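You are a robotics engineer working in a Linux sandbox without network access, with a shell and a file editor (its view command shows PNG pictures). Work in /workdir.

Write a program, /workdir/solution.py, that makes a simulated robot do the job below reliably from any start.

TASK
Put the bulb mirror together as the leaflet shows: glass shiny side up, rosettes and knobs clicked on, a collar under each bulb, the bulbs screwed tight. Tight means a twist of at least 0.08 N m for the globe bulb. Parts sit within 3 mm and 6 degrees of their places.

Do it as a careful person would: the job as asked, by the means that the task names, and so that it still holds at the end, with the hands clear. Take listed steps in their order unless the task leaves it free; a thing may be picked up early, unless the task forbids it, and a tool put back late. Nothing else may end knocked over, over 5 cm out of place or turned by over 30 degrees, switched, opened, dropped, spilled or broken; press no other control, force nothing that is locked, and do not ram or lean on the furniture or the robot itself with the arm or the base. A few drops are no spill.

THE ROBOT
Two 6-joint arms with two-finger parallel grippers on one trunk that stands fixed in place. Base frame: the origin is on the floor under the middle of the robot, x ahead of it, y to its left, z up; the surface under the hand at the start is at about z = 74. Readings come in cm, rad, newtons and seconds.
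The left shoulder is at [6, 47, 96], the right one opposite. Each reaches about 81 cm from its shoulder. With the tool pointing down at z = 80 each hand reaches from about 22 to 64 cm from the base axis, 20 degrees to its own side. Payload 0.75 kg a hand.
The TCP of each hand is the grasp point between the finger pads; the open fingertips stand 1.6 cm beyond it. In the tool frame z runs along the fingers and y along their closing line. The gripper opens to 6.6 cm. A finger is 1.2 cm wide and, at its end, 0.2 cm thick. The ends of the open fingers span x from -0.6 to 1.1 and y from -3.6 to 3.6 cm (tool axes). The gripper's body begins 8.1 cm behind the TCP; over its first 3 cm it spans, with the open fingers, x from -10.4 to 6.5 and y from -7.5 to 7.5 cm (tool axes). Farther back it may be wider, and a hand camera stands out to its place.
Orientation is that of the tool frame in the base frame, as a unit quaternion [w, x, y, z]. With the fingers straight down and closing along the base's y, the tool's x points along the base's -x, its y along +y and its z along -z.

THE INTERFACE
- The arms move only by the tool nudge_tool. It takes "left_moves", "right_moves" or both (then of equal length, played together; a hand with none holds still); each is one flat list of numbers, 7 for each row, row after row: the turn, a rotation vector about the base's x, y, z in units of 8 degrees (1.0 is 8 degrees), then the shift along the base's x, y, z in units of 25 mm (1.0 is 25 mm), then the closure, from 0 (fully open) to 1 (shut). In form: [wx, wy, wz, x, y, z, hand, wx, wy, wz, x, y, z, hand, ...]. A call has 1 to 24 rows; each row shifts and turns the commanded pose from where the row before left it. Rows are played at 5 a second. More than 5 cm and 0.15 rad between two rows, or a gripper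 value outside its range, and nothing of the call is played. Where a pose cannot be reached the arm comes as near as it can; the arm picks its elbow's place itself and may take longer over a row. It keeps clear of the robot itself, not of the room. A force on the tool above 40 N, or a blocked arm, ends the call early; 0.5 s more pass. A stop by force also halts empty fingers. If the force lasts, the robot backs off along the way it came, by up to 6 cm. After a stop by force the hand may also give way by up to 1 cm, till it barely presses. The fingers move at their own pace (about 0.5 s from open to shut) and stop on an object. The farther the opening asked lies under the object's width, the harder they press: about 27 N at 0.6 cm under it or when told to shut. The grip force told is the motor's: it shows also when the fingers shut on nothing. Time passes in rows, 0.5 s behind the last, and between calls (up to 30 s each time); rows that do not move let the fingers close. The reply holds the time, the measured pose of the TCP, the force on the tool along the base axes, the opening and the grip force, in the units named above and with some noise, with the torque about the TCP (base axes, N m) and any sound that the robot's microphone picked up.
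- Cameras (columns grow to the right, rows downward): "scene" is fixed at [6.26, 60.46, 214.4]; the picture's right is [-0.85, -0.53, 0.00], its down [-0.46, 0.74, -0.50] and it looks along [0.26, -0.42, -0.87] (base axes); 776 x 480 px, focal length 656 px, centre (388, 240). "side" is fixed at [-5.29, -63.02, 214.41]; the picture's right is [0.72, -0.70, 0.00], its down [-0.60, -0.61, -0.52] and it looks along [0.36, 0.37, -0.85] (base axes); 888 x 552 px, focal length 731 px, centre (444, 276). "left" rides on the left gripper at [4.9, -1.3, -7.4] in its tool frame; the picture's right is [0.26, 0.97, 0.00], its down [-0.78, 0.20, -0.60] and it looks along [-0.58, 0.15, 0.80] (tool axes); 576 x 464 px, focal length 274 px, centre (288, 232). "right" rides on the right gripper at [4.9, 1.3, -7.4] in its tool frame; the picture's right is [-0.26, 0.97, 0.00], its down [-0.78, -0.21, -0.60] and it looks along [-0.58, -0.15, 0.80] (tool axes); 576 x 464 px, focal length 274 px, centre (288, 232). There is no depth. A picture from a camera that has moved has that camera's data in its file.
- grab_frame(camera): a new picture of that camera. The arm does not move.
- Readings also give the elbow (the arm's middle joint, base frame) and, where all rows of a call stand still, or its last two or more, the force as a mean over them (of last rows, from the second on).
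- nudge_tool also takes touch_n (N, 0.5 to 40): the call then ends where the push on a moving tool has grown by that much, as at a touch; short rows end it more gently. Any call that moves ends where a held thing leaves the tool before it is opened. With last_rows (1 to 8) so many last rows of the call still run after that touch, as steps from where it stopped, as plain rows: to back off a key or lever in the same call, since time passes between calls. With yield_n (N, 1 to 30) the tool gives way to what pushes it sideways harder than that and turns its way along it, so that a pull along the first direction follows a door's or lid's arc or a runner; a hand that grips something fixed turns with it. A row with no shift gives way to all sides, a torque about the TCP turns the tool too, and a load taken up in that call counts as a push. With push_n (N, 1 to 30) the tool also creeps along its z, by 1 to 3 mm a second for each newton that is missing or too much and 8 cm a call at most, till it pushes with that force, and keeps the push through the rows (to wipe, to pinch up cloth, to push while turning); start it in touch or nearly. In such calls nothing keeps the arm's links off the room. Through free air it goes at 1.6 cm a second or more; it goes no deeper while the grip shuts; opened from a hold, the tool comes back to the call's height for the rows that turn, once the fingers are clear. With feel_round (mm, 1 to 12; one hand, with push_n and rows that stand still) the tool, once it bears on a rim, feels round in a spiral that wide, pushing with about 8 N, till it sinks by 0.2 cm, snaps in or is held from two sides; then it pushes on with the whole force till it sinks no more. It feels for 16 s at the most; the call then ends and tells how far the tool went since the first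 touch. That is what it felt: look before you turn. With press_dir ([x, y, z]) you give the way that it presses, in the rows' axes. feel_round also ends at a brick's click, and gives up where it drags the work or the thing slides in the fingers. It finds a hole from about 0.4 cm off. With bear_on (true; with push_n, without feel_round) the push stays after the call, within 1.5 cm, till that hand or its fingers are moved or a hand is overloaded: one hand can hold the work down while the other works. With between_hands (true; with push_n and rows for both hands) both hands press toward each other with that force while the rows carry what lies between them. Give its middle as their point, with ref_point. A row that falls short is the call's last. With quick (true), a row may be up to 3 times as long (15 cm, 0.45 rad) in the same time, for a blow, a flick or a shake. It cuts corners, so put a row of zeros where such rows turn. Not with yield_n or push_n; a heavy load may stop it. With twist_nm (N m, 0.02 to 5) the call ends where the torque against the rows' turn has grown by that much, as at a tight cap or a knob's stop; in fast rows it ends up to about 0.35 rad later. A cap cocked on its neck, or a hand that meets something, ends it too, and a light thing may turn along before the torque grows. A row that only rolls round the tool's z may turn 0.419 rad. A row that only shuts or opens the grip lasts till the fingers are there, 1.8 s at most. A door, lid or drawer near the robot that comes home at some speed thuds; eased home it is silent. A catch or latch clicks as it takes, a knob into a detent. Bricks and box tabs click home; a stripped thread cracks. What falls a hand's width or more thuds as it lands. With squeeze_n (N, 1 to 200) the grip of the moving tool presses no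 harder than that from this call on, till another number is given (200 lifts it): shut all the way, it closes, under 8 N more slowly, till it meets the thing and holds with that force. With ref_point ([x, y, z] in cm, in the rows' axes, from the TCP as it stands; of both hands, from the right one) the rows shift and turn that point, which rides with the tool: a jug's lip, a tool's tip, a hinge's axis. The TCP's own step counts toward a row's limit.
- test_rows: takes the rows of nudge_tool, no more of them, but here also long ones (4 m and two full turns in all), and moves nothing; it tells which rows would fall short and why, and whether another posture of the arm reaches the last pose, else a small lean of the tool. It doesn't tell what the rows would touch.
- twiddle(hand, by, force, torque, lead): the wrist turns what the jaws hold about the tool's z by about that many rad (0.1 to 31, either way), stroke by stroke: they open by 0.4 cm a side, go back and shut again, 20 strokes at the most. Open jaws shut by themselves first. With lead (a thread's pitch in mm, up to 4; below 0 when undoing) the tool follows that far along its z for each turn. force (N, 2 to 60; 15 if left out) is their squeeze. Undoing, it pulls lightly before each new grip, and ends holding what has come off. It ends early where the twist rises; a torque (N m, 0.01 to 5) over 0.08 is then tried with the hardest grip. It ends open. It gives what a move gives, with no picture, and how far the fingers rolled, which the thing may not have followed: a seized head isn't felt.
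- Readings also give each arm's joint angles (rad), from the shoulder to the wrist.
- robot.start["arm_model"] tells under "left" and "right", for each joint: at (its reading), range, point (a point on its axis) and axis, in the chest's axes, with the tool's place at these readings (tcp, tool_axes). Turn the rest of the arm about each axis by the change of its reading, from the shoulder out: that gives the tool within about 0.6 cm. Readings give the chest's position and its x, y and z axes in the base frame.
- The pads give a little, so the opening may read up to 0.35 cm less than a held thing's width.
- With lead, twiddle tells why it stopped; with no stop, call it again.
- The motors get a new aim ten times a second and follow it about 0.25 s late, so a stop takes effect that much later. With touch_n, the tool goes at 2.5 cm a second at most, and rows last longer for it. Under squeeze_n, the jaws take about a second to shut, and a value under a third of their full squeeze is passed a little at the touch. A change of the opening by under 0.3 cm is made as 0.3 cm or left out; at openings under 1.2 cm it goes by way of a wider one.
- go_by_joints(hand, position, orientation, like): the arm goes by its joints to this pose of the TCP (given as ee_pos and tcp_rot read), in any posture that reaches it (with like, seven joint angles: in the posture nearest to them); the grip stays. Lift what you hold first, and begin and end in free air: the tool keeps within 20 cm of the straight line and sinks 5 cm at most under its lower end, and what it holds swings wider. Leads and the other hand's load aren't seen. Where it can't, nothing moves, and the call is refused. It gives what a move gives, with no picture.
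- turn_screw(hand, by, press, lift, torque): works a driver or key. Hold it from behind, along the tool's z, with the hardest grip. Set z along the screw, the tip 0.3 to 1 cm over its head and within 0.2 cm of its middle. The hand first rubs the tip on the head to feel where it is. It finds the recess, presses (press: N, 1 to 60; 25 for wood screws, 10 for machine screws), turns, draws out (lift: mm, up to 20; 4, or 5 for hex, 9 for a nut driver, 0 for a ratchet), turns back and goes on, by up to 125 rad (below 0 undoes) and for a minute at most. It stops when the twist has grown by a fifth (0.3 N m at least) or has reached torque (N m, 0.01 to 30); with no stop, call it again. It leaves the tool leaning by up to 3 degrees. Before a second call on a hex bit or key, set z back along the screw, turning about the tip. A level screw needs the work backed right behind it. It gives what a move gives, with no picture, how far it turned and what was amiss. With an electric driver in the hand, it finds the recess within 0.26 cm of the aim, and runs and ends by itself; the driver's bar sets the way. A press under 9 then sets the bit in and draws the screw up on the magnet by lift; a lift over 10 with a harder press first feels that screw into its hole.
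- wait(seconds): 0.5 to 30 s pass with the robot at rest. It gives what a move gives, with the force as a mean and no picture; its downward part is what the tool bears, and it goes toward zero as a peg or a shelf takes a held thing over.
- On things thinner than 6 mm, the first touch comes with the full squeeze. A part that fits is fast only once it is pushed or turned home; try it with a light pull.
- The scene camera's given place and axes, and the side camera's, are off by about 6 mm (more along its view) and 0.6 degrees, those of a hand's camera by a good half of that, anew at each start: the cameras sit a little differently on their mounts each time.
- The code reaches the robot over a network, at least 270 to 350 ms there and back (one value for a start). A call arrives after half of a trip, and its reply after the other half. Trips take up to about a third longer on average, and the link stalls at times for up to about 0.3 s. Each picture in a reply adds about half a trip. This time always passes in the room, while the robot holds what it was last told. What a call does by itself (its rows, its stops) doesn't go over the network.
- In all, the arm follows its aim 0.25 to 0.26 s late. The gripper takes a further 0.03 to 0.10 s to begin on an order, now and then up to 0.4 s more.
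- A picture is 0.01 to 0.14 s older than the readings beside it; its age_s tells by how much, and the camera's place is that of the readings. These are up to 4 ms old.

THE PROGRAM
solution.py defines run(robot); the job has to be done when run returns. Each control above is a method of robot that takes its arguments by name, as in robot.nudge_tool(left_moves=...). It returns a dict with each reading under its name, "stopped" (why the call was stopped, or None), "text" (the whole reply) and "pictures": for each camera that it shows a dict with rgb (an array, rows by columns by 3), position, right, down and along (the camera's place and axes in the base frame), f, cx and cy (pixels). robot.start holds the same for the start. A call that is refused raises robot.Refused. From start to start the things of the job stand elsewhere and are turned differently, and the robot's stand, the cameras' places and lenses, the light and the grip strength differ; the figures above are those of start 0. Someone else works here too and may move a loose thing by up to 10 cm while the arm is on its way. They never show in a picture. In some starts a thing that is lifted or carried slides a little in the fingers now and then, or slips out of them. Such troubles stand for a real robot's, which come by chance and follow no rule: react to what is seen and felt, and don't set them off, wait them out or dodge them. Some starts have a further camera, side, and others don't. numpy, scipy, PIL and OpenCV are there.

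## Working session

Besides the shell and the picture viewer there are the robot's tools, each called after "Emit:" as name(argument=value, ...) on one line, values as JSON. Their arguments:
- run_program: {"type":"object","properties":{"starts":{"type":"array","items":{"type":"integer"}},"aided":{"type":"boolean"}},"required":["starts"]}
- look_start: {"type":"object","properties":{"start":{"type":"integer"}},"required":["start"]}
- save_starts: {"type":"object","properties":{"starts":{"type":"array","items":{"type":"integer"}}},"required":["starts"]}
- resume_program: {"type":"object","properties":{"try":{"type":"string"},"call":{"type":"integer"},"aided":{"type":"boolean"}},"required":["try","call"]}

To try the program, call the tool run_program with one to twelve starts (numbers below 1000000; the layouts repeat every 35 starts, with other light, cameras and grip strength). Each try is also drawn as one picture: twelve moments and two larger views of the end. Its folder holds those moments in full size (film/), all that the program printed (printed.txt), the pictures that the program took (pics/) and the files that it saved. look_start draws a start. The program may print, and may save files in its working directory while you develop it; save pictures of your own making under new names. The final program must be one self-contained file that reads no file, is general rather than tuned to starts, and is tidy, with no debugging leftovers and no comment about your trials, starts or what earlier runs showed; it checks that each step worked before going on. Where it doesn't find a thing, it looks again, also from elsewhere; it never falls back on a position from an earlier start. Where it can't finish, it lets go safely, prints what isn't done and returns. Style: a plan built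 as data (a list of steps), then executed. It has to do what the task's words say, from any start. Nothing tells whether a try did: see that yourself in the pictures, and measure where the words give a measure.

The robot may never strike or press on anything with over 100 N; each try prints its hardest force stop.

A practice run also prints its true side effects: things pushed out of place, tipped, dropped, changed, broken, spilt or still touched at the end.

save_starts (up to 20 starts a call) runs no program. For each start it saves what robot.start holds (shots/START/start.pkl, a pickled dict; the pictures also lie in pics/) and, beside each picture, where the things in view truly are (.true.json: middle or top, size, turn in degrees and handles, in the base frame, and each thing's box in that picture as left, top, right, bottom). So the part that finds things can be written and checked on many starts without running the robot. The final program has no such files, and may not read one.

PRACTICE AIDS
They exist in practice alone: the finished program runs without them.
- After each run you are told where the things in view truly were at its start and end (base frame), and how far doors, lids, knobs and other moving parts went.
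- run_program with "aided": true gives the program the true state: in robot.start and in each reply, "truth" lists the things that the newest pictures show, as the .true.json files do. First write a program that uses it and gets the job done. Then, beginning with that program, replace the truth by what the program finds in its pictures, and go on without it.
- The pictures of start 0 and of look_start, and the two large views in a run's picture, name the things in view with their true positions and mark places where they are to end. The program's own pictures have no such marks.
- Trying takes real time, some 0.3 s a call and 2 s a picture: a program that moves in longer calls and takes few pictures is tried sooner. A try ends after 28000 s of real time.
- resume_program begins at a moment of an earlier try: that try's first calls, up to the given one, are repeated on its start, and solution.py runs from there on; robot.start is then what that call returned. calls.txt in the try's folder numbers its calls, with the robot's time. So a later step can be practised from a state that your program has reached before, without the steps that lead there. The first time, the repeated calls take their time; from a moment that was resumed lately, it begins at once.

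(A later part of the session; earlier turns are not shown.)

```bash
cd /workdir/dev; cat src/f_routes.py
```

```text
# ---------------------------------------------------------------- grips and routes

SPINS = np.arange(-180, 180, 10) * DEG
DOWNWARD = tool_axes(*np.meshgrid(SPINS, np.arange(0, 41, 5) * DEG)).reshape(-1, 3, 3)
TIP = np.array([.35, 0, 1.6])
GLOBE_PAD = np.array([.22, 0, .15])
FINGER_SECTIONS = np.array([(1.6, -.14, .83, .2), (-2.5, -1.6, 1.7, 2.0), (-4, -2.2, 3.0, 3.0), (-7.3, -2.6, 3.2, 3.3)])[::-1]
HAND_BODY = np.vstack([box((-2.2, 2.2), np.linspace(-7.5, 7.5, 9), (-7.3, -10)),
                       box((4.3, 6.6), (-2.4, 0, 2.4), (-6.6, -8.7, -11)),
                       box(np.linspace(-11.5, -3, 5), (-2.3, 2.3), (-9.5, -14)),
                       box((-3.2, 3.2), (-3.2, 3.2), (-12, -15, -18, -21, -24))])
HOP_COST, HARD_ROUTE, HARDEST_ROUTE = 3.0, 9.5, 11.5


def finger_points(width):
    """Points over both fingers in the tool's frame."""
    points = []
    for z in (1.6, .8, 0, -1.2, -2.5, -4, -5.6, -7.3):
        back, front, thick = (np.interp(z, FINGER_SECTIONS[:, 0], column) for column in FINGER_SECTIONS.T[1:])
        points.append(box((back, (back + front) / 2, front), width / 2 + np.array([0, thick]), (z,)))
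    points = np.vstack(points)
    return np.vstack([points, points * (1, -1, 1)])


def crowding(poses, ground, width):
    """How near the hand comes to things at each of these poses; infinite where it would press on them."""
    fingers = finger_points(width)
    gaps = ground.room(poses(fingers), np.where(fingers[:, 2:] > .5, 4, 1.5)).min(-1) / .75
    body = ground.room(poses(HAND_BODY)).min(-1) / 2
    return np.where((body > .3) & (gaps > -1.2), 6 * ramp(gaps, 1, -1.2) ** 2 * 2.2 ** 2 + 5 * ramp(body, 1, .3) ** 2, np.inf)


def efforts(arm, poses, ground, width):
    """What it costs an arm to work at each of these poses, coming from above."""
    costs = np.full(poses.p.shape[:-1], np.inf)
    possible = (poses.R[..., 2, 2] < .15) & (np.linalg.norm(poses.p - arm.shoulder, axis=-1) < arm.upper + arm.fore + arm.hand)
    costs[possible] = np.maximum(arm.strain(poses[possible]), arm.strain(poses[possible].shifted(UP * 4.5)))
    possible = np.isfinite(costs)
    costs[possible] += crowding(poses[possible], ground, width)
    return costs


def spun(grips):
    """Each pose of the tool in a part's frame, at all spins about the part's axis."""
    return Pose(np.zeros((len(SPINS), 3)), rot_z(SPINS)) @ Pose(grips.p[..., None, :], grips.R[..., None, :, :])


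@dataclass(eq=False)
class Grip:
    """The tool's pose in a part's frame, the width that it holds, the opening that it comes with,
    what it costs for merely moving the part and for setting it into its slot, and how far it hides a bulb's neck."""
    pose: Pose
    width: float
    opening: float
    moving: float
    setting: float
    blind: float = 0.0


def side_grip(kind, lean, spare):
    """A grip on a part's upright side, leaning about the closing line."""
    tip = kind.tip_z + .5 * abs(np.sin(lean))
    depth = max(0, kind.grip_z - tip) / np.cos(lean)
    pose = pose_with(TIP - (0, 0, depth), UP * max(tip, kind.grip_z), tool_axes(0, lean))
    cost = (lean / (45 * DEG)) ** 2
    return Grip(pose, 2 * kind.radius, 2 * kind.radius + spare, cost + 2.4 - 2 * spare, 2 * cost + 2.4 - 2 * spare)


def globe_grip(lean, twist=0.0, tight=False):
    """A grip on a bulb's globe; twist tips the closing line. A tight one needs less room and less reach."""
    pose = pose_with(GLOBE_PAD + (.08, 0, .6) if tight else GLOBE_PAD, BULB.middle, rot_x(twist) @ tool_axes(0, lean))
    cost = (twist / (20 * DEG)) ** 2 + (lean / (120 * DEG)) ** 2 + 1.5 * tight
    blind, flat = ramp(lean, 32 * DEG, 8 * DEG), ramp(abs(lean), 52 * DEG, 76 * DEG)
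    return Grip(pose, 2 * GLOBE_R, 2 * GLOBE_R + (.7 if tight else 1.2), cost, 2 * cost + 5 * blind + 5 * flat, blind)


def thread_grip(lean):
    """A grip on the thread of a lying bulb, good only for moving it."""
    return Grip(pose_with(TIP - (0, 0, .3), UP * 1.45, tool_axes(0, lean)), 1.24, 2.6, 3.5, np.inf)


@cache
def skew_grips(ahead=1.05):
    """Fingertip grips on a lying bulb's globe, whose middle is so far ahead of the TCP; good only for moving it."""
    return [Grip(pose_with((.35, -.5 * np.sin(twist), ahead), BULB.middle, rot_x(twist) @ tool_axes(0, lean * DEG)),
                 2 * GLOBE_R, OPENING, 2.5 + (twist / (40 * DEG)) ** 2 + 4 * (abs(twist) > 40 * DEG), np.inf)
            for twist in np.arange(-75, 76, 10) * DEG for lean in range(-120, 121, 8)]


@cache
def grips_of(kind):
    if kind is not BULB:
        return [side_grip(kind, lean * DEG, spare) for spare in (1.2, .7) for lean in range(-35, 51, 5)]
    return [globe_grip(lean * DEG, twist * DEG, tight) for tight in (False, True)
            for lean in range(-120, 121, 8) for twist in (0, 10, -10, 20, -20)] \
        + [thread_grip(side * lean * DEG) for side in (1, -1) for lean in range(72, 125, 6)]


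@dataclass(eq=False)
class Site:
    """Where a part lies or may be put, and the slot, if it is one."""
    pose: Pose
    slot: Slot = None


@dataclass
class Hop:
    arm: Arm
    part: Part
    grip: Grip
    spin: float
    site: Site
    goal: Slot
    cost: float
    rolling: bool = False


def stopovers(table, ground, kind):
    """Free places where a part can be left for the other hand, or for another grip."""
    frame = table.eyes.frame
    if kind is not BULB:
        spots = frame([(-11.8, v, PLATE_Z) for v in np.arange(-15, 15.1, 2.5)])
        rims = ground.around(spots[:, None] + np.vstack([ring(r, 0) for r in (0, 1, kind.radius)]))[..., 3]
        return [Site(Pose(spot)) for spot, rim in zip(spots, rims) if rim.max() < PLATE_Z + .1]
    sites = [Site(slot.pose(frame), slot) for slot in BULB_SLOTS if slot not in table.placed]
    uneven = (abs(ground.heights - MAT_Z) > .1) | (abs(frame.inverse()(GRID)[..., 1] + 31) > 12)
    room = cv2.distanceTransform((~uneven).astype(np.uint8), cv2.DIST_L2, 5) * CELL
    middle = GRID[np.unravel_index(room.argmax(), room.shape)]
    for azimuth in np.arange(0, 360, 30) * DEG:
        axis = level(azimuth) * np.sin(LYING_TILT) + UP * np.cos(LYING_TILT)
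        sites.append(Site(part_at(BULB, middle + level(azimuth) * 1.2 + UP * (MAT_Z + GLOBE_R), axis).pose))
    return sites


def plan_hop(table, arms, parts, slot, grips):
    """The first hop of the easiest route that brings one of these parts to a slot, or None if there is no route."""
    kind, ground = slot.kind, table.ground()
    moving, setting = [grip.moving for grip in grips], [grip.setting for grip in grips]
    groups = [(opening, spun(stacked([grip.pose for grip in group])))
              for opening, group in itertools.groupby(grips, key=lambda grip: grip.opening)]

    def costs_at(site, ground):
        return [np.vstack([efforts(arm, site.pose @ poses, ground, opening) for opening, poses in groups]) for arm in arms]

    goal = Site(slot.pose(table.eyes.frame), slot)
    sites = [goal] + [site for site in stopovers(table, ground, kind) if site.slot is not slot]
    taking = np.array([costs_at(site, ground) for site in sites]).min(-1)
    leaving = taking + np.array([moving if site.slot is None else setting for site in sites])[:, None]
    between = (taking[:, None] + leaving[None]).min((2, 3)) + HOP_COST
    to_go = np.where(np.arange(len(sites)) == 0, 0, np.inf)
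    for _ in range(2):
        to_go = np.minimum(to_go, (between + to_go).min(1))
    hops = []
    for part in parts:
        picking = np.array(costs_at(Site(part.pose), table.ground(without=part)))
        totals = picking.min(-1) + leaving + to_go[:, None, None]
        totals[[site.slot is not None for site in sites]] += [12 * grip.blind * (part.axis[2] < .9) for grip in grips]
        totals[[site is not goal and norm(site.pose.p - part.pose.p) < 1 and site.pose.R[:, 2] @ part.axis > .92
                for site in sites]] = np.inf
        site, arm, grip = np.unravel_index(totals.argmin(), totals.shape)
        hops.append(Hop(arms[arm], part, grips[grip], SPINS[picking[arm, grip].argmin()], sites[site], slot, totals.min()))
    return min((hop for hop in hops if np.isfinite(hop.cost)), key=lambda hop: hop.cost, default=None)


def rolled(bulb, angle):
    """A lying bulb after it has rolled round by an angle, as a cone does."""
    apex = bulb.centre - unit(bulb.axis * (1, 1, 0)) * GLOBE_R * np.tan(LYING_TILT)
    return bulb.seen_from(pose_with(apex, apex, rot_z(angle)))


def rolling_shift(hand, start, end):
    """How a hand moves to roll a bulb from one place to another: fully along its closing line, but it draws back less."""
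    shift, across = end.centre - start.centre, hand.R[..., 1] * (1, 1, 0)
    across = across / (np.linalg.norm(across, axis=-1, keepdims=True) + 1e-9)
    return .35 * shift + .85 * across * (across @ shift)[..., None]


def plan_roll(table, arms, bulb, slot):
    """A hop that rolls a lying bulb between the open fingertips to where it is gripped best, or None."""
    rest = copy.copy(table)
    rest.loose = [part for part in table.loose if part is not bulb]
    ground = rest.ground()
    arcs = [[rolled(bulb, way * angle * DEG) for angle in (30, 45, 60)] for way in (1, -1)]
    ends = [end for arc in arcs
            for end in itertools.takewhile(lambda end: ground.room(np.vstack(end.solids) + UP * .6).min() > 0, arc)]
    onward = plan_hop(rest, arms, ends, slot, grips_of(BULB) + skew_grips())
    if onward is None:
        return None
    cages = [(cage, 5 * ahead) for ahead in (1.05, 1.5, 2.0) for cage in skew_grips(ahead)]
    poses = bulb.pose @ spun(stacked([cage.pose for cage, _ in cages]))
    costs = np.maximum(*(efforts(onward.arm, poses.shifted(rolling_shift(poses, bulb, end)), ground, OPENING)
                         for end in (bulb, onward.part)))
    costs += 15 * (1 - abs(poses.R[..., 1] @ unit(np.cross(UP, bulb.axis)))) + [[shallow] for _, shallow in cages]
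    cage, spin = np.unravel_index(costs.argmin(), costs.shape)
    hop = Hop(onward.arm, bulb, cages[cage][0], SPINS[spin], Site(onward.part.pose), slot, onward.cost + HOP_COST, True)
    return hop if np.isfinite(costs.min()) else None


def plan_strokes(table, arms, slot):
    """The arm, the grip and the range of spins with which a bulb is best screwed in."""
    bulb = Part(BULB, slot.pose(table.eyes.frame))
    ground, best = table.ground(without=bulb), (np.inf, None)
    grips = [globe_grip(lean * DEG) for lean in range(15, 71, 5)]
    poses = spun(stacked([grip.pose for grip in grips]))
    for arm in arms:
        costs = np.maximum(*(efforts(arm, bulb.pose.shifted(UP * down) @ poses, ground, grips[0].opening)
                             for down in (0, TIGHT_Z - slot.home)))
        for steps in range(3, 11):
            worst = np.max([np.roll(costs, -k, 1) for k in range(steps + 1)], axis=0) + 30 / steps
            grip, first = np.unravel_index(worst.argmin(), worst.shape)
            if worst.min() < best[0]:
                best = (worst.min(), (arm, grips[grip], SPINS[first] + np.arange(steps + 1) * (SPINS[1] - SPINS[0])))
    return best[1]


def plan_way(arm, goal, ground, load=()):
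    """Joint angles along the lowest way to a posture that keeps the hand, and points that it carries, clear.

    Points that the map has inside a thing at either end of the way count only once they are out of it.
    """
    points = np.vstack([finger_points(arm.width), HAND_BODY, *load])

    def rising(q, height):
        pose = arm.true_pose(q)
        low, high = pose.shifted(UP * min(height, 3)), pose.shifted(UP * height - pose.R[:, 2] * max(height - 3, 0) / 2)
        inward = unit((arm.shoulder - pose.p) * (1, 1, 0))
        return next(filter(None, (arm.chain([pose, low, high.shifted(inward * back)], q) for back in (0, 3, 7))), None)

    heights = (0, 3, 6, 9, 13, 18)
    rises = [{height: rising(q, height) for height in heights} for q in (arm.joints, goal)]
    best = (-np.inf, None)
    for up, down in sorted(itertools.product(heights, heights), key=lambda pair: sum(pair) + max(pair) / 4):
        if rises[0][up] and rises[1][down]:
            path = rises[0][up][:-1] + blend(rises[0][up][-1], rises[1][down][-1]) + rises[1][down][-2::-1]
            poses = stacked([arm.true_pose(q) for q in path])
            rooms = ground.room(poses(points))
            for onward in (rooms, rooms[::-1]):
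                onward[np.logical_and.accumulate(onward < 2) & (onward[0] < -1)] = GAPS[-1]
            room = rooms.min(1)
            wanted = np.min([room[end] + .35 * np.linalg.norm(poses.p - poses.p[end], axis=1) - .55 for end in (0, -1)], axis=0)
            spare = (room - np.minimum(wanted, 2.2)).min()
            if spare >= 0:
                return path
            best = max(best, (spare, path), key=lambda entry: entry[0])
    if best[0] < -1.25:
        raise Trouble(f"the {arm.name} arm finds no clear way")
    return best[1]


def plan_look(arm, ground, target, distance, azimuth, lean=0.0, roll=0.0):
    """A posture from which the hand's camera sees a point, turned about as asked."""
    azimuths, leans = np.meshgrid(azimuth + np.arange(-40, 41, 10) * DEG, lean + np.arange(-20, 51, 5) * DEG)
    R = tool_axes(azimuths, leans, roll)
    sight = np.array([4.9, -1.3 * arm.side, -7.4]) + distance * unit((-.42, .13 * arm.side, .9))
    poses = Pose(target - R @ sight, R)
    costs = efforts(arm, poses, ground, OPENING) + ((azimuths - azimuth) / .4) ** 2 + ((leans - lean) / .3) ** 2
    costs[ground.room(poses(finger_points(OPENING))).min(-1) < 2] = np.inf
    return arm.solve(poses[np.unravel_index(costs.argmin(), costs.shape)]) if np.isfinite(costs.min()) else None
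```

```bash
cd /workdir/dev; cat src/h_parts.py
```

```text
# ---------------------------------------------------------------- picking and placing

LEAST_TURNS, MOST_TURNS = 2.9, 4.4
EASY_REACH, MOST_DRAWN = 71.5, 4.1
SEEKING = [[np.zeros(3)] + [level((turn + radius) * 2 * np.pi / count) * radius for turn in range(count)]
           for radius, count in ((0, 1), (.15, 4), (.22, 5), (.3, 7))]


class Fitter(Hands):
    """Takes the loose parts to their slots."""

    hop = None

    def draw_frame_nearer(self):
        """Where a far pin lies at the limit of the arms' reach, draws the frame a little nearer by a socket."""
        for _ in range(3):
            self.check_frame()
            frame = self.eyes.frame
            beyond = [min(norm((frame((*at, 0)) - arm.shoulder)[:2]) for arm in self.arms) - EASY_REACH for at in PINS[:2]]
            way = min(1.2 * max(beyond), MOST_DRAWN - norm(frame.p - self.first_place))
            if way < .6:
                return
            socket = Pose(frame((*SOCKETS[4 + np.argmax(beyond)], PLATE_Z)))
            grip = side_grip(SOCKET, 10 * DEG, 1.8)
            poses = socket @ spun(grip.pose)
            arm, best = self.easiest(poses, grip.opening, 20 * (1 - abs(poses.R[..., 1] @ frame.R[:, 0])))
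            arm.closure = 1 - grip.opening / OPENING
            self.go(arm, arm.solve(poses[best].shifted(UP * 5)))
            arm.move(poses[best], speed=5)
            arm.aim(TIP, poses[best](TIP))
            arm.grip(0, 20)
            arm.grip(0, 200)
            start = arm.pose
            arm.move(start.shifted(-frame.R[:, 0] * min(way + 1, 3.5)), speed=3, loaded=True)
            self.eyes.guess_frame(self.eyes.state[:3] + (arm.pose.p - start.p) * (1, 1, 0))
            self.let_go(arm, grip.opening)

    def fit(self, slot):
        """Brings a part to its slot, by way of other places where one hand cannot do it."""
        table = self.table
        for _ in range(8):
            self.check_frame()
            parts = self.sure_parts(slot.kind)
            place = slot.pose(self.eyes.frame).p
            in_the_way = [part for part in parts if norm((part.centre - place)[:2]) < 2 * slot.kind.radius]
            for part in in_the_way:
                if norm((part.pose.p - place)[:2]) < .35 and part.pose.p[2] < slot.home + .35 and part.axis[2] > .99:
                    table.loose.remove(part)
                    table.placed[slot] = slot.home
                    return
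            self.hop = hop = self.next_hop(in_the_way or parts, slot)
            if hop.rolling:
                self.roll(hop)
            elif self.pick(hop):
                self.put(hop, [hop.site])
            if slot in table.placed:
                return
        raise Trouble(f"the {slot.kind.name} does not get to its place")

    def next_hop(self, parts, slot):
        """The first hop of the easiest route; the harder that is for a bulb, the more means are thought of."""
        table, arms = self.table, self.arms

        def cost(hop):
            return hop.cost if hop else np.inf

        hop = plan_hop(table, arms, parts, slot, grips_of(slot.kind))
        if slot.kind is BULB and cost(hop) > HARD_ROUTE:
            hop = plan_hop(table, arms, parts, slot, grips_of(BULB) + skew_grips())
        if slot.kind is BULB and cost(hop) > HARDEST_ROUTE:
            hop = min([hop] + [plan_roll(table, arms, part, slot) for part in parts if part.axis[2] < .6], key=cost)
        if hop is None:
            raise Trouble(f"no {slot.kind.name} is within reach")
        return hop

    def free_hands(self):
        """Puts aside what a hand still holds and draws both hands up; tells whether a part was put aside."""
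        put_aside = False
        for arm in self.arms:
            if arm.load and arm.width > self.hop.grip.width - 1:
                put_aside = self.put_aside(self.hop)
            arm.load = None
            if arm.pose.p[2] < 88:
                self.let_go(arm, min(OPENING, arm.width + 1.2))
            arm.grip(OPENING, 200)
        return put_aside

    def put_aside(self, hop):
        """Sets the held part down at a free place, or else lowers it onto whatever is under it."""
        arm, table = hop.arm, self.table
        sites = [site for site in stopovers(table, table.ground(), hop.part.kind)
                 if site.slot not in (hop.goal, hop.site.slot or hop.goal)]
        sites += [Site(hop.part.pose)] * bool(hop.part.kind is not BULB or hop.part.axis[2] < .9)
        with suppress(Trouble):
            arm.move(arm.pose.shifted(UP * 2.5), speed=4, loaded=True)
        for drop in (0, .5, 1):
            with suppress(Trouble):
                if arm.load and arm.width > hop.grip.width - 1:
                    self.put(hop, [Site(site.pose.shifted(UP * drop), site.slot) for site in sites if not (drop and site.slot)])
                    return not drop
        if arm.load and arm.width > hop.grip.width - 1:
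            points = arm.pose(np.vstack([finger_points(arm.width), *arm.load.solids]))
            arm.move(arm.pose.shifted(-UP * (points[:, 2] - table.ground().around(points)[:, 0]).min()), speed=4, loaded=True)
        return False

    def way_in(self, arm, pose, opening, ground):
        """The direction from which the hand comes to a pose: partly along its fingers, where there is room."""
        slanted = unit(UP - pose.R[:, 2])
        costs = efforts(arm, stacked([pose.shifted(slanted * out) for out in (0, 1, 2, 3.5, 5, 7)]), ground, opening)
        return slanted if costs[1:].max() <= costs[0] + 1 else UP

    def reach_round(self, hop):
        """Brings the open fingers round a part and gives it as seen. If it lies otherwise than was thought, only notes that."""
        arm, part, grip, table = hop.arm, hop.part, hop.grip, self.table
        hold = Pose(R=rot_z(hop.spin)) @ grip.pose
        way = self.way_in(arm, part.pose @ hold, grip.opening, table.ground(without=part))
        arm.closure = 1 - grip.opening / OPENING
        self.go(arm, arm.solve((part.pose @ hold).shifted(way * 6.5)))
        view = self.look(arm)
        table.loose.remove(part)
        seen = self.find_again(view, part)
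        pose = Pose(seen.pose.p, swing(part.axis, seen.axis) @ part.pose.R) @ hold
        elsewhere = norm(seen.centre - part.centre) > .7 or angle_between(seen.axis, part.axis) > 12 * DEG
        if elsewhere or not arm.chain([arm.pose, pose.shifted(way * 1.5), pose], arm.joints):
            table.loose.append(Part(seen.kind, seen.pose, UNSURE if elsewhere else 1.0))
            return None
        arm.move(pose.shifted(way * 1.5), speed=10)
        arm.move(pose, speed=4)
        arm.aim(TIP, pose(TIP), within=.14, tries=2)
        return seen

    def roll(self, hop):
        """Rolls a lying bulb to the hop's site, with the fingertips loosely round its globe."""
        arm, angle = hop.arm, wrap(heading(hop.site.pose.R[:, 2]) - heading(hop.part.axis))
        if bulb := self.reach_round(hop):
            arm.grip(2 * GLOBE_R + .8)
            arc = [rolled(bulb, angle * share) for share in (.25, .5, .75, 1)]
            arm.move(*(arm.pose.shifted(rolling_shift(arm.pose, bulb, step)) for step in arc), speed=1.5, loaded=True)
            self.let_go(arm, OPENING)
            self.table.loose.append(Part(BULB, arc[-1].pose, UNSURE))

    def pick(self, hop):
        """Takes up a part, and tells whether it was where it was thought to be."""
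        arm, part, grip, table = hop.arm, hop.part, hop.grip, self.table
        seen = self.reach_round(hop)
        if seen is None:
            return False
        arm.grip(0, 15 if part.kind is BULB else 20)
        if hop.goal.clicks:
            arm.grip(0, 200)
        if not grip.width - .8 < arm.width < (grip.width + grip.opening) / 2:
            raise Trouble(f"the fingers did not close on the {part.kind.name}")
        if part.kind is BULB and abs(part.pose.p[2] - MAT_Z) < .4 and part.axis[2] > .9:
            table.loose.append(Part(STAND, Pose((*seen.pose.p[:2], MAT_Z))))
        arm.load = between_fingers(seen.seen_from(arm.pose.inverse()), grip)
        arm.creep(arm.load.pose.p, arm.pose(arm.load.pose.p) + UP * 3.0, loaded=True)
        self.eyes.doubt_frame(.2 * (seen.pose.p[2] > PLATE_Z - .5))
        self.check_load(arm, grip)
        return True

    def find_again(self, view, part):
        """A part as a picture from close by shows it."""
        upright = part.axis[2] > .999
        tilt = .015 if upright or part.kind is BULB else .1
        spread = np.diag(np.array([.3, .3, .1 if upright else .25, tilt, tilt, tilt]) ** 2)
        seen = fit_part([view], part, spread=spread, wobble=.02, reaches=(.6, .4, .3, .2, .12, .08),
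                        by_shade=part.kind is not BULB)
        if seen.match < .45:
            raise Trouble(f"the {part.kind.name} is no longer where it was")
        return part_at(part.kind, seen.centre) if upright else seen

    def check_load(self, arm, grip, least=.35):
        """Sees how the part really sits in the fingers, and tells whether the picture bears that out."""
        if arm.width < grip.width - 1:
            raise Trouble(f"the {arm.load.kind.name} has slipped out")
        view = copy.copy(self.look(arm))
        view.hidden = np.zeros_like(view.hidden)
        seen = fit_load(view, arm.load, grip)
        if seen.match > least:
            arm.load = seen
        return seen.match > least

    def put(self, hop, sites):
        """Sets the held part down at the easiest of these sites, and into its slot if it has one."""
        arm, grip, table, kind = hop.arm, hop.grip, self.table, hop.part.kind
        for offsets in SEEKING:
            site, over = self.carry(arm, grip, sites)
            slot, seen = site.slot, self.check_load(arm, grip)
            arm.move(over(.9), speed=6)
            if slot is None:
                arm.move(over(-.15), speed=3, loaded=True)
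                break
            if not (self.check_load(arm, grip) or seen):
                raise Trouble(f"the {kind.name} cannot be made out in the fingers")
            arm.move(over(.6), speed=3)
            if self.set_in(arm, slot, offsets) and self.sits_in(arm, slot, grip):
                break
            arm.relax()
            arm.creep(arm.load.pose.p, arm.pose(arm.load.pose.p) * (1, 1, 0) + UP * (slot.top + 2.6), loaded=True)
            self.eyes.doubt_frame(.4)
            self.check_load(arm, grip)
            self.check_frame()
        else:
            raise Trouble(f"the {kind.name} does not go into its place")
        part = arm.load.seen_from(arm.pose)
        if slot is hop.goal:
            table.placed[slot] = slot.home + .25 * slot.clicks
        elif slot:
            table.loose.append(Part(kind, slot.pose(self.eyes.frame)))
        else:
            table.loose.append(table.at_rest(Part(kind, part.pose, 1.0 if part.axis[2] > .99 else UNSURE)))
        self.let_go(arm, grip.opening)
        if slot is hop.goal and slot.clicks and "snap" in arm.heard:
            table.make_fast(slot)
        view = self.look(arm)
        if slot is hop.goal and slot not in table.fast:
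            self.confirm(slot, [view])

    def carry(self, arm, grip, sites):
        """Takes the held part over the easiest of these sites; gives that, and the tool's pose for a height over it."""
        poses = stacked([site.pose @ spun(arm.load.pose.inverse()) for site in sites])
        if not sites or not np.isfinite(costs := efforts(arm, poses, self.table.ground(), grip.opening)).any():
            raise Trouble(f"the {arm.load.kind.name} cannot be set down as it is held")
        best = np.unravel_index(costs.argmin(), costs.shape)
        site, R, slot = sites[best[0]], poses[best].R, sites[best[0]].slot

        def over(height):
            goal = slot.pose(self.eyes.frame).shifted(UP * (slot.top - slot.home)) if slot else site.pose
            return pose_with(arm.load.pose.p, goal.p + UP * height, swing(R @ arm.load.axis, goal.R[:, 2]) @ R)

        self.go(arm, arm.solve(over(2.6)))
        return site, over

    def sits_in(self, arm, slot, grip):
        """Whether the held part may be let go: it has clicked, or the picture does not show it askew or beside its place."""
        if slot.kind is COLLAR or slot.clicks and "snap" in arm.heard:
            return True
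        arm.relax()
        if not self.check_load(arm, grip, .45):
            return True
        part = arm.load.seen_from(arm.pose)
        return norm((part.pose.p - slot.pose(self.eyes.frame).p)[:2]) < .45 and angle_between(part.axis, UP) < 12 * DEG

    def shows(self, slot, views, within):
        """Whether these pictures, or else new ones from close by, show a slot's part so near to where it should be."""
        return self.offset_in(slot, views) < within or self.offset_in(slot, self.look_near(slot.pose(self.eyes.frame).p)) < within

    def confirm(self, slot, views):
        """Makes sure that a slot's part is seen at its place; if not, it counts as missing again."""
        if not self.shows(slot, views, 1.0 if slot.kind is BULB else .5):
            self.table.vacate(slot)
            raise Trouble(f"the {slot.kind.name} is not at its place")

    def press_home(self, slot):
        """Presses with the shut fingers on a part that sits on its pin, till it clicks."""
        self.check_frame()
        part = Part(slot.kind, slot.pose(self.eyes.frame))
        poses = pose_with(TIP, part.pose(UP * (slot.kind.height + 1)), DOWNWARD)
        arm, best = self.easiest(poses, 0, 8 * (1 + DOWNWARD[:, 2, 2]))
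        arm.closure = 1
        self.go(arm, arm.solve(poses[best].shifted(UP * 2.5)))
        self.look(arm)
        top = slot.pose(self.eyes.frame)(UP * slot.kind.height)
        arm.move(pose_with(TIP, top + UP * 1.0, poses[best].R), speed=5)
        arm.aim(TIP, top + UP * .6)
        arm.heard = ""
        arm.creep(TIP, top - UP * .2, loaded=True)
        for _ in range(8):
            if "snap" not in arm.heard:
                arm.lean_on(TIP, -UP * 4)
        if "snap" in arm.heard:
            self.table.make_fast(slot)
        self.eyes.doubt_frame(.1)
        self.let_go(arm, 0)
        arm.grip(OPENING)
        if slot not in self.table.fast:
            self.confirm(slot, [self.look(arm)])
            raise Trouble(f"the {slot.kind.name} does not click")

    def easiest(self, poses, width, extra=0):
        """The arm that works best at one of these poses, and which pose that is."""
        costs = np.array([efforts(arm, poses, self.table.ground(), width) + extra for arm in self.arms])
        which, best = np.unravel_index(costs.argmin(), costs.shape)
        return self.arms[which], best

    def set_in(self, arm, slot, offsets):
        """Lowers the part onto its pin or into its hole, trying at these offsets from it; tells whether it went home."""
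        point, place = arm.load.pose.p, slot.pose(self.eyes.frame).shifted(UP * (slot.top - slot.home)).p
        arm.heard = ""

        def below(z):
            return arm.pose(point)[2] < z

        def near(target, distance):
            return norm((arm.pose(point) - target)[:2]) < distance

        def clicked():
            return slot.clicks and "snap" in arm.heard

        def entered():
            return clicked() or below(slot.top - .38)

        self.eyes.doubt_frame(.15)
        for offset in offsets:
            arm.hover(point, place + offset, .5)
            arm.dip(point, slot.top - .4)
            if slot.kind is BULB:
                arm.creep(point, place + offset - UP * .9, speed=2, loaded=True)
            for push in range(0 if slot.kind is BULB else 5):
                if not entered() and near(place + offset, .24) and (push < 3 or below(slot.top - .17)):
                    arm.lean_on(point, -UP * 3)
            if entered():
                break
            arm.dip(point, slot.top + .6)
        if not (clicked() or entered() and near(place, .55)):
            return False
        if not clicked() and not below(slot.home + .3):
            arm.creep(point, arm.pose(point) * (1, 1, 0) + UP * (slot.home - .35), loaded=True)
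        for _ in range(4 if slot.clicks else not below(slot.home + .2)):
            if not clicked() and not below(slot.home - .3):
                arm.lean_on(point, -UP * 4)
        return clicked() or below(slot.home + slot.slack) and not below(slot.home - .7)

    def let_go(self, arm, opening):
        """Opens the fingers and draws the hand up; where it catches on something, it tries again with them wide open."""
        arm.relax()
        part, arm.load = arm.load and arm.load.seen_from(arm.pose), None
        start = arm.pose
        for way in (self.way_in(arm, start, opening, self.table.ground(without=part)), UP, -start.R[:, 2]):
            arm.grip(opening, 200)
            arm.move(start.shifted(way * 5), speed=8, loaded=True)
            if norm(arm.pose.p - start.p - way * 5) < 2:
                return
            self.eyes.doubt_frame(.7)
            arm.move(start, speed=4, loaded=True)
            opening = OPENING
        raise Trouble(f"the {arm.name} hand does not come clear")

    def tighten(self, slot):
        """Turns a bulb clockwise till the twist has risen and the fingers slip on it, and sees that it has gone down."""
        table = self.table
        view = self.turn_bulb(slot)
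        while not feels_tight(table.strokes[slot]):
            view = self.turn_bulb(slot)
        if not self.shows(slot, [view], .45):
            table.placed[slot], table.strokes[slot] = (slot.home + TIGHT_Z) / 2, []
            raise Trouble("the bulb has not gone all the way down")
        table.make_fast(slot)

    def turn_bulb(self, slot):
        """Makes strokes on a bulb till it feels tight or the frame has crept; gives a picture taken afterward."""
        table = self.table
        self.check_frame()
        plan = plan_strokes(table, self.arms, slot)
        if plan is None:
            raise Trouble("no hand can turn the bulb")
        arm, grip, spins = plan
        turns = (spins[-1] - spins[0]) / (2 * np.pi)

        def at(spin):
            return Pose(self.eyes.frame((*slot.at, table.placed[slot])), rot_z(spin)) @ grip.pose

        def come_over():
            arm.closure = 1 - grip.opening / OPENING
            self.go(arm, arm.solve(at(spins[-1]).shifted(UP * 5.5)))

        def drawn_aside():
            return norm((arm.pose(GLOBE_PAD) - at(0)(GLOBE_PAD))[:2]) > .42

        come_over()
        if self.offset_in(slot, [self.look(arm)]) > 1:
            self.confirm(slot, [])
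            come_over()
        arm.move(at(spins[-1]), speed=7)
        while True:
            arm.aim(GLOBE_PAD, at(spins[-1])(GLOBE_PAD), within=.17, tries=1)
            arm.grip(0, 10)
            crept = drawn_aside()
            table.placed[slot] = max(TIGHT_Z + .01, table.placed[slot] - THREAD_PITCH * turns)
            arm.move(*map(at, spins[-2::-1]), speed=25, loaded=True)
            table.strokes[slot].append((turns, arm.twist))
            if crept or drawn_aside() or feels_tight(table.strokes[slot]):
                break
            arm.grip(grip.opening, 200)
            arm.move(*map(at, spins[1:]), speed=25)
        self.eyes.doubt_frame(.5 if crept else .2)
        self.let_go(arm, grip.opening)
        return self.look(arm)

    def offset_in(self, slot, views):
        """How far the pictures show a slot's part from where it should be; infinite if they do not show it."""
        part = Part(slot.kind, Pose(self.eyes.frame((*slot.at, self.table.placed[slot]))))
        bulbs = [other for other in self.table.mounted() if other.kind is BULB and norm(other.centre - part.centre) > .1]
        views = [view.without([solid for other in bulbs for solid in other.solids
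                               if norm(other.centre - view.pose.p) < norm(part.centre - view.pose.p)]) for view in views]
        seen = fit_part(views, Part(GLOBE, part.pose) if slot.kind is BULB else part, shift=.4, tilt=.02, wobble=.05)
        return norm((seen.centre - part.centre) * (1, 1, 1 if slot.kind is BULB else .6)) if seen.match > .35 else np.inf

    def inspect(self):
        """Looks at the parts that lie loose in their slots; those that are not there count as missing again."""
        views = [view for view in self.look_round(FRAME_LOOKS) if view.registered]
        if len(views) < 2:
            raise Trouble("the frame is not where it was")
        for slot in set(self.table.placed) - self.table.fast:
            with suppress(Trouble):
                self.confirm(slot, views)


def feels_tight(strokes):
    """Whether a bulb has had enough turns, and the twist of the last two strokes stands out from that of the others."""
    turns, twists = np.transpose(strokes)
    return turns.sum() > MOST_TURNS or turns.sum() > LEAST_TURNS and min(twists[-2:]) > np.median(twists[:-2]) + .11


def between_fingers(part, grip):
    """A part in the tool's frame, as the closed fingers centre and align it."""
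    axis = part.axis if part.kind is BULB and grip.width > 2 else part.axis * (1, 0, 1)
    return part_at(part.kind, part.centre * (1, 0, 1), axis)


def fit_load(view, load, grip):
    """How a picture of the hand's own camera shows a part in its fingers."""
    def fitted(guess, lean, twist):
        spread = np.kron(np.eye(2), view.tool.R) * np.array([.25, .04, .25, twist, lean, twist])
        seen = fit_part([view], guess.seen_from(view.tool), spread=spread @ spread.T, wobble=.01,
                        reaches=(.45, .3, .2, .12, .08, .06), by_shade=False)
        return seen.seen_from(view.tool.inverse())

    def best_of(guesses, lean, twist):
        fits = []
        for guess in guesses:
            fits.append(fitted(guess, lean, twist))
            if fits[0].match > .7:
                break
        return max(fits, key=lambda fit: fit.match - .3 * angle_between(fit.axis, load.axis)
                   - .1 * norm(fit.centre - load.centre))

    if load.kind is not BULB or grip.width < 2:
        return best_of([part_at(load.kind, load.centre + UP * slide, rot_y(turn) @ load.axis)
                        for slide in (0, .5, -.5) for turn in (0, .4, -.4)], .08, .01)
    slides = (0, 0, 0), (0, 0, .6), (-.6, 0, 0), (.6, 0, 0)
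    seen = best_of([part_at(BULB, load.centre + slide, load.axis) for slide in slides], .001, .001)
    for reach in (60 * DEG, 3 * DEG):
        turns = np.linspace(-reach, reach, 61)[:, None], np.linspace(-1, 1, 21) * min(reach, 20 * DEG)
        lean, twist = np.arctan2(seen.axis[0], seen.axis[2]) + turns[0], np.arcsin(seen.axis[1]) + turns[1]
        axes = (rot_y(lean) @ rot_x(-twist))[..., 2].reshape(-1, 3)
        change = np.arccos(np.clip(axes @ load.axis, -1, 1))
        evidence = neck_evidence(view, view.tool(seen.centre), axes @ view.tool.R.T)
        scores = evidence + 1.8 / (1 + (change / (7 * DEG)) ** 2) - .5 * change
        seen = fitted(part_at(BULB, seen.centre, axes[scores.argmax()]), .001, .001)
        seen.match *= evidence[scores.argmax()] > -.2
    return seen
```

```bash
cd /workdir/dev; cat src/j_plan.py; cat q62.py; cat both.sh; cat h0.py
```

```text
# ---------------------------------------------------------------- the plan

TRIES = 8


@dataclass(eq=False)
class Step:
    """Something to do, perhaps for a slot. done(table) tells whether it still holds; without, once is enough."""
    name: str
    action: object
    done: object = None
    slot: Slot = None
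    finished: bool = False

    def is_done(self, job):
        return self.done(job.table) if self.done else self.finished

    def carry_out(self, job):
        self.action(job, *[self.slot] * bool(self.slot))
        self.finished = True


def steps_for(slot):
    """A part is set in its place, and then made fast unless it is a collar."""
    name = f"the {slot.kind.name} at {slot.at}"
    steps = [Step(f"set {name}", Assembler.fit, lambda table: slot in table.placed, slot)]
    if slot.clicks:
        steps.append(Step(f"click on {name}", Assembler.press_home, lambda table: slot in table.fast, slot))
    if slot.kind is BULB:
        steps.append(Step(f"screw tight {name}", Assembler.tighten, lambda table: slot in table.fast, slot))
    return steps


def build_plan():
    """The leaflet's steps in order; far places come first, so that the hands never reach over a bulb."""
    return [Step("calibrate the cameras", Assembler.calibrate_cameras),
            Step("find the frame", Assembler.calibrate_arms),
            Step("map the table", Assembler.map_table),
            Step("bring the frame within reach", Assembler.draw_frame_nearer),
            Step("lay the glass", Assembler.lay_glass, Table.has_glass_on_frame),
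            Step("seat the glass", Assembler.seat_glass, lambda table: table.glass_seated),
            *(step for slot in ROSETTE_SLOTS + COLLAR_SLOTS for step in steps_for(slot)),
            Step("check the collars", Assembler.inspect),
            *(step for slot in BULB_SLOTS + KNOB_SLOTS for step in steps_for(slot))]


def execute(job, plan):
    """Always does the first step that is not done, till one fails too often.

    Whatever has gone wrong, the hands are freed and the table is looked over before the next try.
    """
    failures, troubled = Counter(), False
    while step := next((step for step in plan if not step.is_done(job)), None):
        if max(failures.values(), default=0) >= TRIES:
            break
        try:
            if troubled:
                job.recover(step.slot)
            step.carry_out(job)
            troubled = False
        except Exception as trouble:
            print(f"{step.name}: {trouble}")
            failures[step] += 1
            troubled = True


def run(robot):
    job, plan = Assembler(robot), build_plan()
    execute(job, plan)
    with suppress(Exception):
        job.stand_clear()
    left = [step.name for step in plan if not step.is_done(job)]
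    print("Not done: " + "; ".join(left) if left else "The mirror is put together.")
from q50 import *
def d(h): return h and '%s a%.0f tw%.0f -> %s a%.0f cost %.1f %s'%(h.part.centre.round(1),heading(h.part.axis)/DEG,np.arcsin(h.grip.pose.R[2,1])/DEG,h.site.pose(BULB.middle).round(1),heading(h.site.pose.R[:,2])/DEG,h.cost,h.rolling)
cases=[('48_108',31,(71.3,-12.6),159),('48_221',31,(74.9,-21.6),-18),('48_239',31,(76.4,-27.7),108),('48_232',31,(73.2,-19.6),120),('48_240',31,(63.8,-15.9),144),('48_227',31,(65.5,-24.3),-161),('48_221',31,(76.2,-30.9),136),('48_238',31,(72.9,-22.3),-19)]
for r,st,xy,a in cases[int(sys.argv[1])::2]:
    job=job_at(r,st); T=job.table; arm=job.right
    far=part_at(BULB,np.r_[xy,76.35],level(a*DEG)*np.sin(LYING_TILT)+UP*np.cos(LYING_TILT))
    T.loose=[p for p in T.loose if p.kind not in (BULB,COLLAR)]+[far]
    print(r,xy,'direct',d(plan_hop(T,job.arms,[far],BULB_SLOTS[5],grips_of(BULB)+skew_grips())))
    t=time.time(); h=plan_roll(T,job.arms,far,BULB_SLOTS[5]); print(r,xy,'roll',d(h),'%.0fs'%(time.time()-t))
    if h:
        P=far.pose@Pose(R=rot_z(h.spin))@h.grip.pose; e=Part(BULB,h.site.pose); Q=P.shifted(rolling_shift(P,far,e)); print(r,xy,'s z',P.R[:,2],'y',P.R[:,1],'ball',P.inverse()(far.centre),Q.inverse()(e.centre),efforts(arm,stacked([P,Q]),T.ground(without=far),OPENING))
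#!/bin/bash
f=$1; shift
(OMP_NUM_THREADS=1 python3 $f 0 "$@" > /tmp/o0 2>&1 & OMP_NUM_THREADS=1 python3 $f 1 "$@" > /tmp/o1 2>&1; wait); cat /tmp/o0 /tmp/o1 | sort -n
# development harness: logging, checkpoints
import os, traceback, json, glob
START=int(os.getcwd().split('start')[-1].split('_')[0]) if 'start' in os.getcwd() else -1
CFG=json.load(open('/workdir/dev/cfg.json'))
KINDS={k.name:k for k in (BULB,COLLAR,ROSETTE,WHITE_KNOB,ORANGE_KNOB,STAND)}
pp=lambda P: None if P is None else (P.p,P.R)
up=lambda t: None if t is None else Pose(*t)
def state_of(job):
    T=job.table
    return dict(state=job.eyes.state.copy(),spread=job.eyes.spread.copy(),floor=None if T.floor is None else T.floor.astype(np.float32),loose=[(p.kind.name,pp(p.pose),p.match) for p in T.loose],
      placed={ALL_SLOTS.index(s):z for s,z in T.placed.items()},fast=[ALL_SLOTS.index(s) for s in T.fast],glass=pp(T.loose_glass),seated=T.glass_seated,rack=pp(T.rack),arms=[(a.command,a.bias,a.closure,a.astray,a.joints,a.width,a.load and (a.load.kind.name,pp(a.load.pose))) for a in job.arms])
def restore(job,S):
    T=job.table; job.first_place=Eyes.frame_at(S["state"]).p; job.eyes.state=S['state']; job.eyes.spread=S['spread']; T.floor=S['floor']; T.loose=[Part(KINDS[n],up(p),m) for n,p,m in S['loose']]
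    T.placed={ALL_SLOTS[i]:z for i,z in S['placed'].items()}; T.fast={ALL_SLOTS[i] for i in S.get('fast',[])}; T.loose_glass=up(S['glass']); T.rack=up(S['rack']); T.glass_seated=S.get('seated',bool(S['placed']))
    for a,(c,b,cl,ast,q,w,l) in zip(job.arms,S['arms']):
        a.command,a.bias,a.closure,a.astray,a.joints,a.width=c,b,cl,ast,q,w; a.errors=job.eyes.state[job.eyes.slots[a.name]]; a.load=l and Part(KINDS[l[0]],up(l[1]))
DF=open('detail.txt','w') if START>=0 else sys.stdout
def P(*a,**k): _print(*a,**k,file=DF); DF.flush()
_print=print
def print(*a,**k):
    P('>>>',*a,**k); _print('@%d'%G['rb'].n,*[str(x)[:150] for x in a],**k); sys.stdout.flush()
class Rec:
    def __init__(s,robot,start=None,n=0):
        s.r=robot; s.Refused=robot.Refused; s.start=start or robot.start; s.n=n; s.t=0; s.f=open('log.pkl','wb'); s.truth=None
        pickle.dump({k:({c:dict(p) for c,p in v.items()} if k=='pictures' else v) for k,v in s.start.items()},open('start.pkl','wb'))
    def __getattr__(s,n):
        def f(**k):
            r=getattr(s.r,n)(**k); s.n+=1; s.t=r.get('t',s.t); s.truth=r.get('truth',s.truth); s.last=r
            if 'left_moves' in k: G['F']=G.get('F',[])[-12:]+[r['left_ft_force']]
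            pickle.dump((s.n,n,k,{a:b for a,b in r.items() if a!='pictures'}),s.f); s.f.flush()
            if r.get('heard','snap')!='snap' or 'out of reach' in r['text']: print('!!',r.get('heard',''),[l[58:130] for l in r['text'].split('\n') if 'out of reach' in l] or '')
            return r
        return f
def hook(cls,name,after=None,before=None):
    old=getattr(cls,name) if cls else globals()[name]
    def new(*a,**k):
        if before: before(*a,**k)
        r=old(*a,**k)
        if after: after(r,*a,**k)
        return r
    setattr(cls,name,new) if cls else globals().__setitem__(name,new)
G={}
def lean_in(held): return np.arctan2(-held.axis[0],-held.axis[2])/DEG
def near_truth(part):
    T=[t for t in (G['rb'].truth or []) if part.kind.name in t['name'] and 'frame' not in t['name'] and (part.kind is not BULB or 'globe' in t['name'])]
    c=part.pose((0,0,part.kind.height/2)); F=[t for t in (G['rb'].truth or []) if 'frame' in t['name']]
    if not T or not F: return ''
    c=c-[*(G['job'].eyes.frame.p[:2]-F[0]['centre'][:2]),0]; t=min(T,key=lambda t:norm(t['centre']-c))
    return ' truth%s t%d'%(np.round((c-t['centre'])*10).astype(int),t['tilt']) if norm(c-t['centre'])<3 else ''
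def saw(v,eyes,arm,*a):
    j=G['job']; S=state_of(j); S['floor']=None; S['spread']=S['spread'].astype(np.float32)
    pickle.dump(dict(n=G['rb'].n,tag=G.get('tag'),arm=arm.name,jpg=cv2.imencode('.png',v.rgb)[1],f=v.f,centre=v.centre,pose=pp(v.pose),tool=pp(v.tool),reg=v.registered,S=S,truth=G['rb'].truth),G['vf']); G['vf'].flush()
    G['regs']=G.get('regs','')+'-+'[v.registered]
def desc(p): return '%s%s m%.2f'%(np.round(p.centre,1),'' if p.axis[2]>.999 else ' t%.0f a%.0f'%(angle_between(p.axis,UP)/DEG,heading(p.axis)/DEG),p.match)
def install():
    hook(Eyes,'look',saw)
    hook(None,'plan_hop',lambda h,*a: P('  hop',h and '%s %s lean %.0f tw %.0f open %.1f -> %s cost %.1f'%(h.arm.name,desc(h.part),np.arctan2(-h.grip.pose.R[2,0],-h.grip.pose.R[2,2])/DEG,np.arcsin(h.grip.pose.R[2,1])/DEG,h.grip.opening,'goal' if h.site.slot is h.goal else np.round(h.site.pose.p,1),h.cost),'@%d'%G['rb'].n))
    hook(None,'plan_roll',lambda h,*a: P('  roll',h and '%s -> a%.0f cost %.1f'%(desc(h.part),heading(h.site.pose.R[:,2])/DEG,h.cost)))
    hook(Fitter,'roll',lambda r,j,h: P('  ROLLED',desc(j.table.loose[-1]),'@%d'%G['rb'].n))
    hook(None,'plan_strokes',lambda h,*a: P('  strokes',h and (h[0].name,round(np.arctan2(-h[1].pose.R[2,0],-h[1].pose.R[2,2])/DEG),h[2][[0,-1]]/DEG)))
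    hook(None,'plan_glass',lambda h,*a: P('  glassplan',h))
    hook(None,'fit_glass',lambda r,*a: P('  glass',(G['job'].eyes.frame.inverse()@r[0]).p,turn_of((G['job'].eyes.frame.inverse()@r[0]).R)/DEG,'%.2f'%r[1],[(t['centre'],t['yaw'],t['tilt']) for t in (G['rb'].truth or []) if 'glass' in t['name'] or 'frame' in t['name']] or ''))
    hook(Fitter,'find_again',lambda r,j,v,p: P('   again',np.round((r.centre-p.centre)*10,1),'%.0f'%(angle_between(r.axis,p.axis)/DEG),near_truth(r)))
    hook(None,'fit_load',lambda r,v,l,g: P('   load %.2f'%r.match,r.centre,'lean %.0f y %.0f'%(lean_in(r),np.arcsin(r.axis[1])/DEG),'reg' if v.registered else '',near_truth(r.seen_from(v.tool))))
    def at_slot(tag):
        def f(r,a,*x,**k):
            if G.get('in'): P(' %s%s'%(tag,np.round(((G['job'].eyes.frame.inverse()@a.pose)(a.load.pose.p)-(*G['in'].at,G['in'].home))*10).astype(int)),(str(G['rb'].last['stopped'])[29:60] if tag=='F' else ''),end='')
        return f
    hook(Arm,'creep',at_slot('c')); hook(Arm,'lean_on',at_slot('L')); hook(Arm,'dip',at_slot('d')); hook(Arm,'hover',at_slot('h')); hook(Fitter,'sits_in',lambda r,*a: r or print('sits_in no'))
    def inned(r,j,a,slot,*x):
        G['in']=None; P(' F',G['rb'].last[a.name+'_ft_force'][2],a.heard)
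        if not r: print('set_in',slot.kind.name,r,a.heard)
    hook(Fitter,'press_home',lambda r,j,s: P('  pressed',s.kind.name,[round(x[2]) for x in G['F'][-12:]]))
    hook(Fitter,'set_in',inned,lambda j,a,slot,*x: (G.update({'in':slot}),P('   in',end='')))
    hook(Hands,'map_table',lambda r,j: P('  found',{k:[round(p.match,2) for p in j.table.loose if p.kind.name==k] for k in KINDS}))
    hook(Hands,'search',lambda r,j,k: P('  search',k.name,[desc(p) for p in j.table.loose if p.kind is k]))
    hook(Hands,'look_closer',lambda r,j,p: P('  closer',p.kind.name,desc(p),'->',desc(j.table.loose[-1]) if j.table.loose and j.table.loose[-1].kind is p.kind and norm(j.table.loose[-1].centre-p.centre)<3 else None))
    def fitted(r,views,guess,*a,**k):
        if sys._getframe(2).f_code.co_name=='find_again': P('   m%.2f'%r.match,end='')
        if sys._getframe(2).f_code.co_name=='offset_in': P('   at %s m%.2f'%(guess.kind.name,r.match),np.round((r.centre-guess.centre)*10,1),''.join('-+'[v.registered] for v in views))
    hook(None,'fit_part',fitted)
    def gripped(r,a,w,sq=None):
        if G.get('tag','').startswith('screw') and w>1: P(' %.2f'%G.get('tw',0),end='')
    hook(Arm,'grip',gripped,lambda a,*x: G.update(tw=a.twist))
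    def snap(tag):
        def f(*x):
            a,w,sq=(list(x[tag=='after':])+[None])[:3]; h=G['job'].hop
            if (sq==15 and h.grip.moving>2.4 or h and h.rolling and sys._getframe(2).f_code.co_name in ('roll','let_go')) and G['C'].get('snap'):
                v=G['job'].eyes.grab(a.name); cv2.imwrite('snap_%d_%s.png'%(G['rb'].n,tag),v.rgb[:,:,::-1])
                P('   snap',tag,G['rb'].n,'w%.2f'%a.width,'tool',a.pose.inverse()(h.part.centre),'z',a.pose.R[:,2],'y',a.pose.R[:,1],'q',a.joints,'F',G['rb'].last.get(a.name+'_ft_force'),near_truth(h.part))
        return f
    hook(Arm,'grip',snap('after'),snap('before'))
class Stop(Exception): pass
def run(robot):
    global TRIES
    C={**CFG.get('*',{}),**CFG.get(str(START),{})}; G['C']=C; first=0; TRIES=C.get('tries',TRIES); plan=build_plan(); index={id(s):i for i,s in enumerate(plan)}
    if 'at' in C:
        d='/workdir/runs/'+C['at'][0]; n=C['at'][1]; f=open(d+'/looks.pkl','rb')
        while (L:=pickle.load(f))['n']!=n: pass
        S=L['S']; S['spread']=S['spread'].astype(float); S['floor']=pickle.load(open(sorted(glob.glob(d+'/cp*.pkl'),key=os.path.getmtime)[-1],'rb'))[1]['floor']
        rb=Rec(robot,pickle.load(open(d+'/start.pkl','rb')),n); job=Assembler(rb); restore(job,S)
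        G.update(rb=rb,job=job,vf=open('looks.pkl','wb')); install(); return experiment(job)
    if 'resume' in C:
        d='/workdir/runs/'+C['resume'][0]; first=C['resume'][1]; n,S=pickle.load(open(f'{d}/cp{first}.pkl','rb')); rb=Rec(robot,pickle.load(open(d+'/start.pkl','rb')),n)
        job=Assembler(rb); restore(job,S)
    else: rb=Rec(robot); job=Assembler(rb)
    G.update(rb=rb,job=job,vf=open('looks.pkl','wb')); install()
    plan=[s for i,s in enumerate(plan) if i not in C.get('skip',[]) and i<=C.get('last',99) and (i>=first or s.done and s.is_done(job))]
    def before(step,job):
        i=index[id(step)]; P('  regs',G.get('regs'),'cpu %.0f'%(time.process_time()-G.get('t0',0))); G.update({'tag':step.name,'in':None,'regs':'','t0':time.process_time()})
        if not os.path.exists(f'cp{i}.pkl'): pickle.dump((rb.n,state_of(job)),open(f'cp{i}.pkl','wb'))
        P(f'#{i} call {rb.n} t {rb.t:.0f} {step.name}')
    hook(Step,'carry_out',None,before)
    try:
        execute(job,plan); pickle.dump((rb.n,state_of(job)),open('cp%d.pkl'%(C.get('last',98)+1),'wb')); P('#end call',rb.n)
        with suppress(Trouble,robot.Refused): job.stand_clear()
    except Exception: _print(traceback.format_exc()[-900:])
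    print('left',[index[id(s)] for s in plan if not s.is_done(job)],'cpu %.0f'%time.process_time())
```

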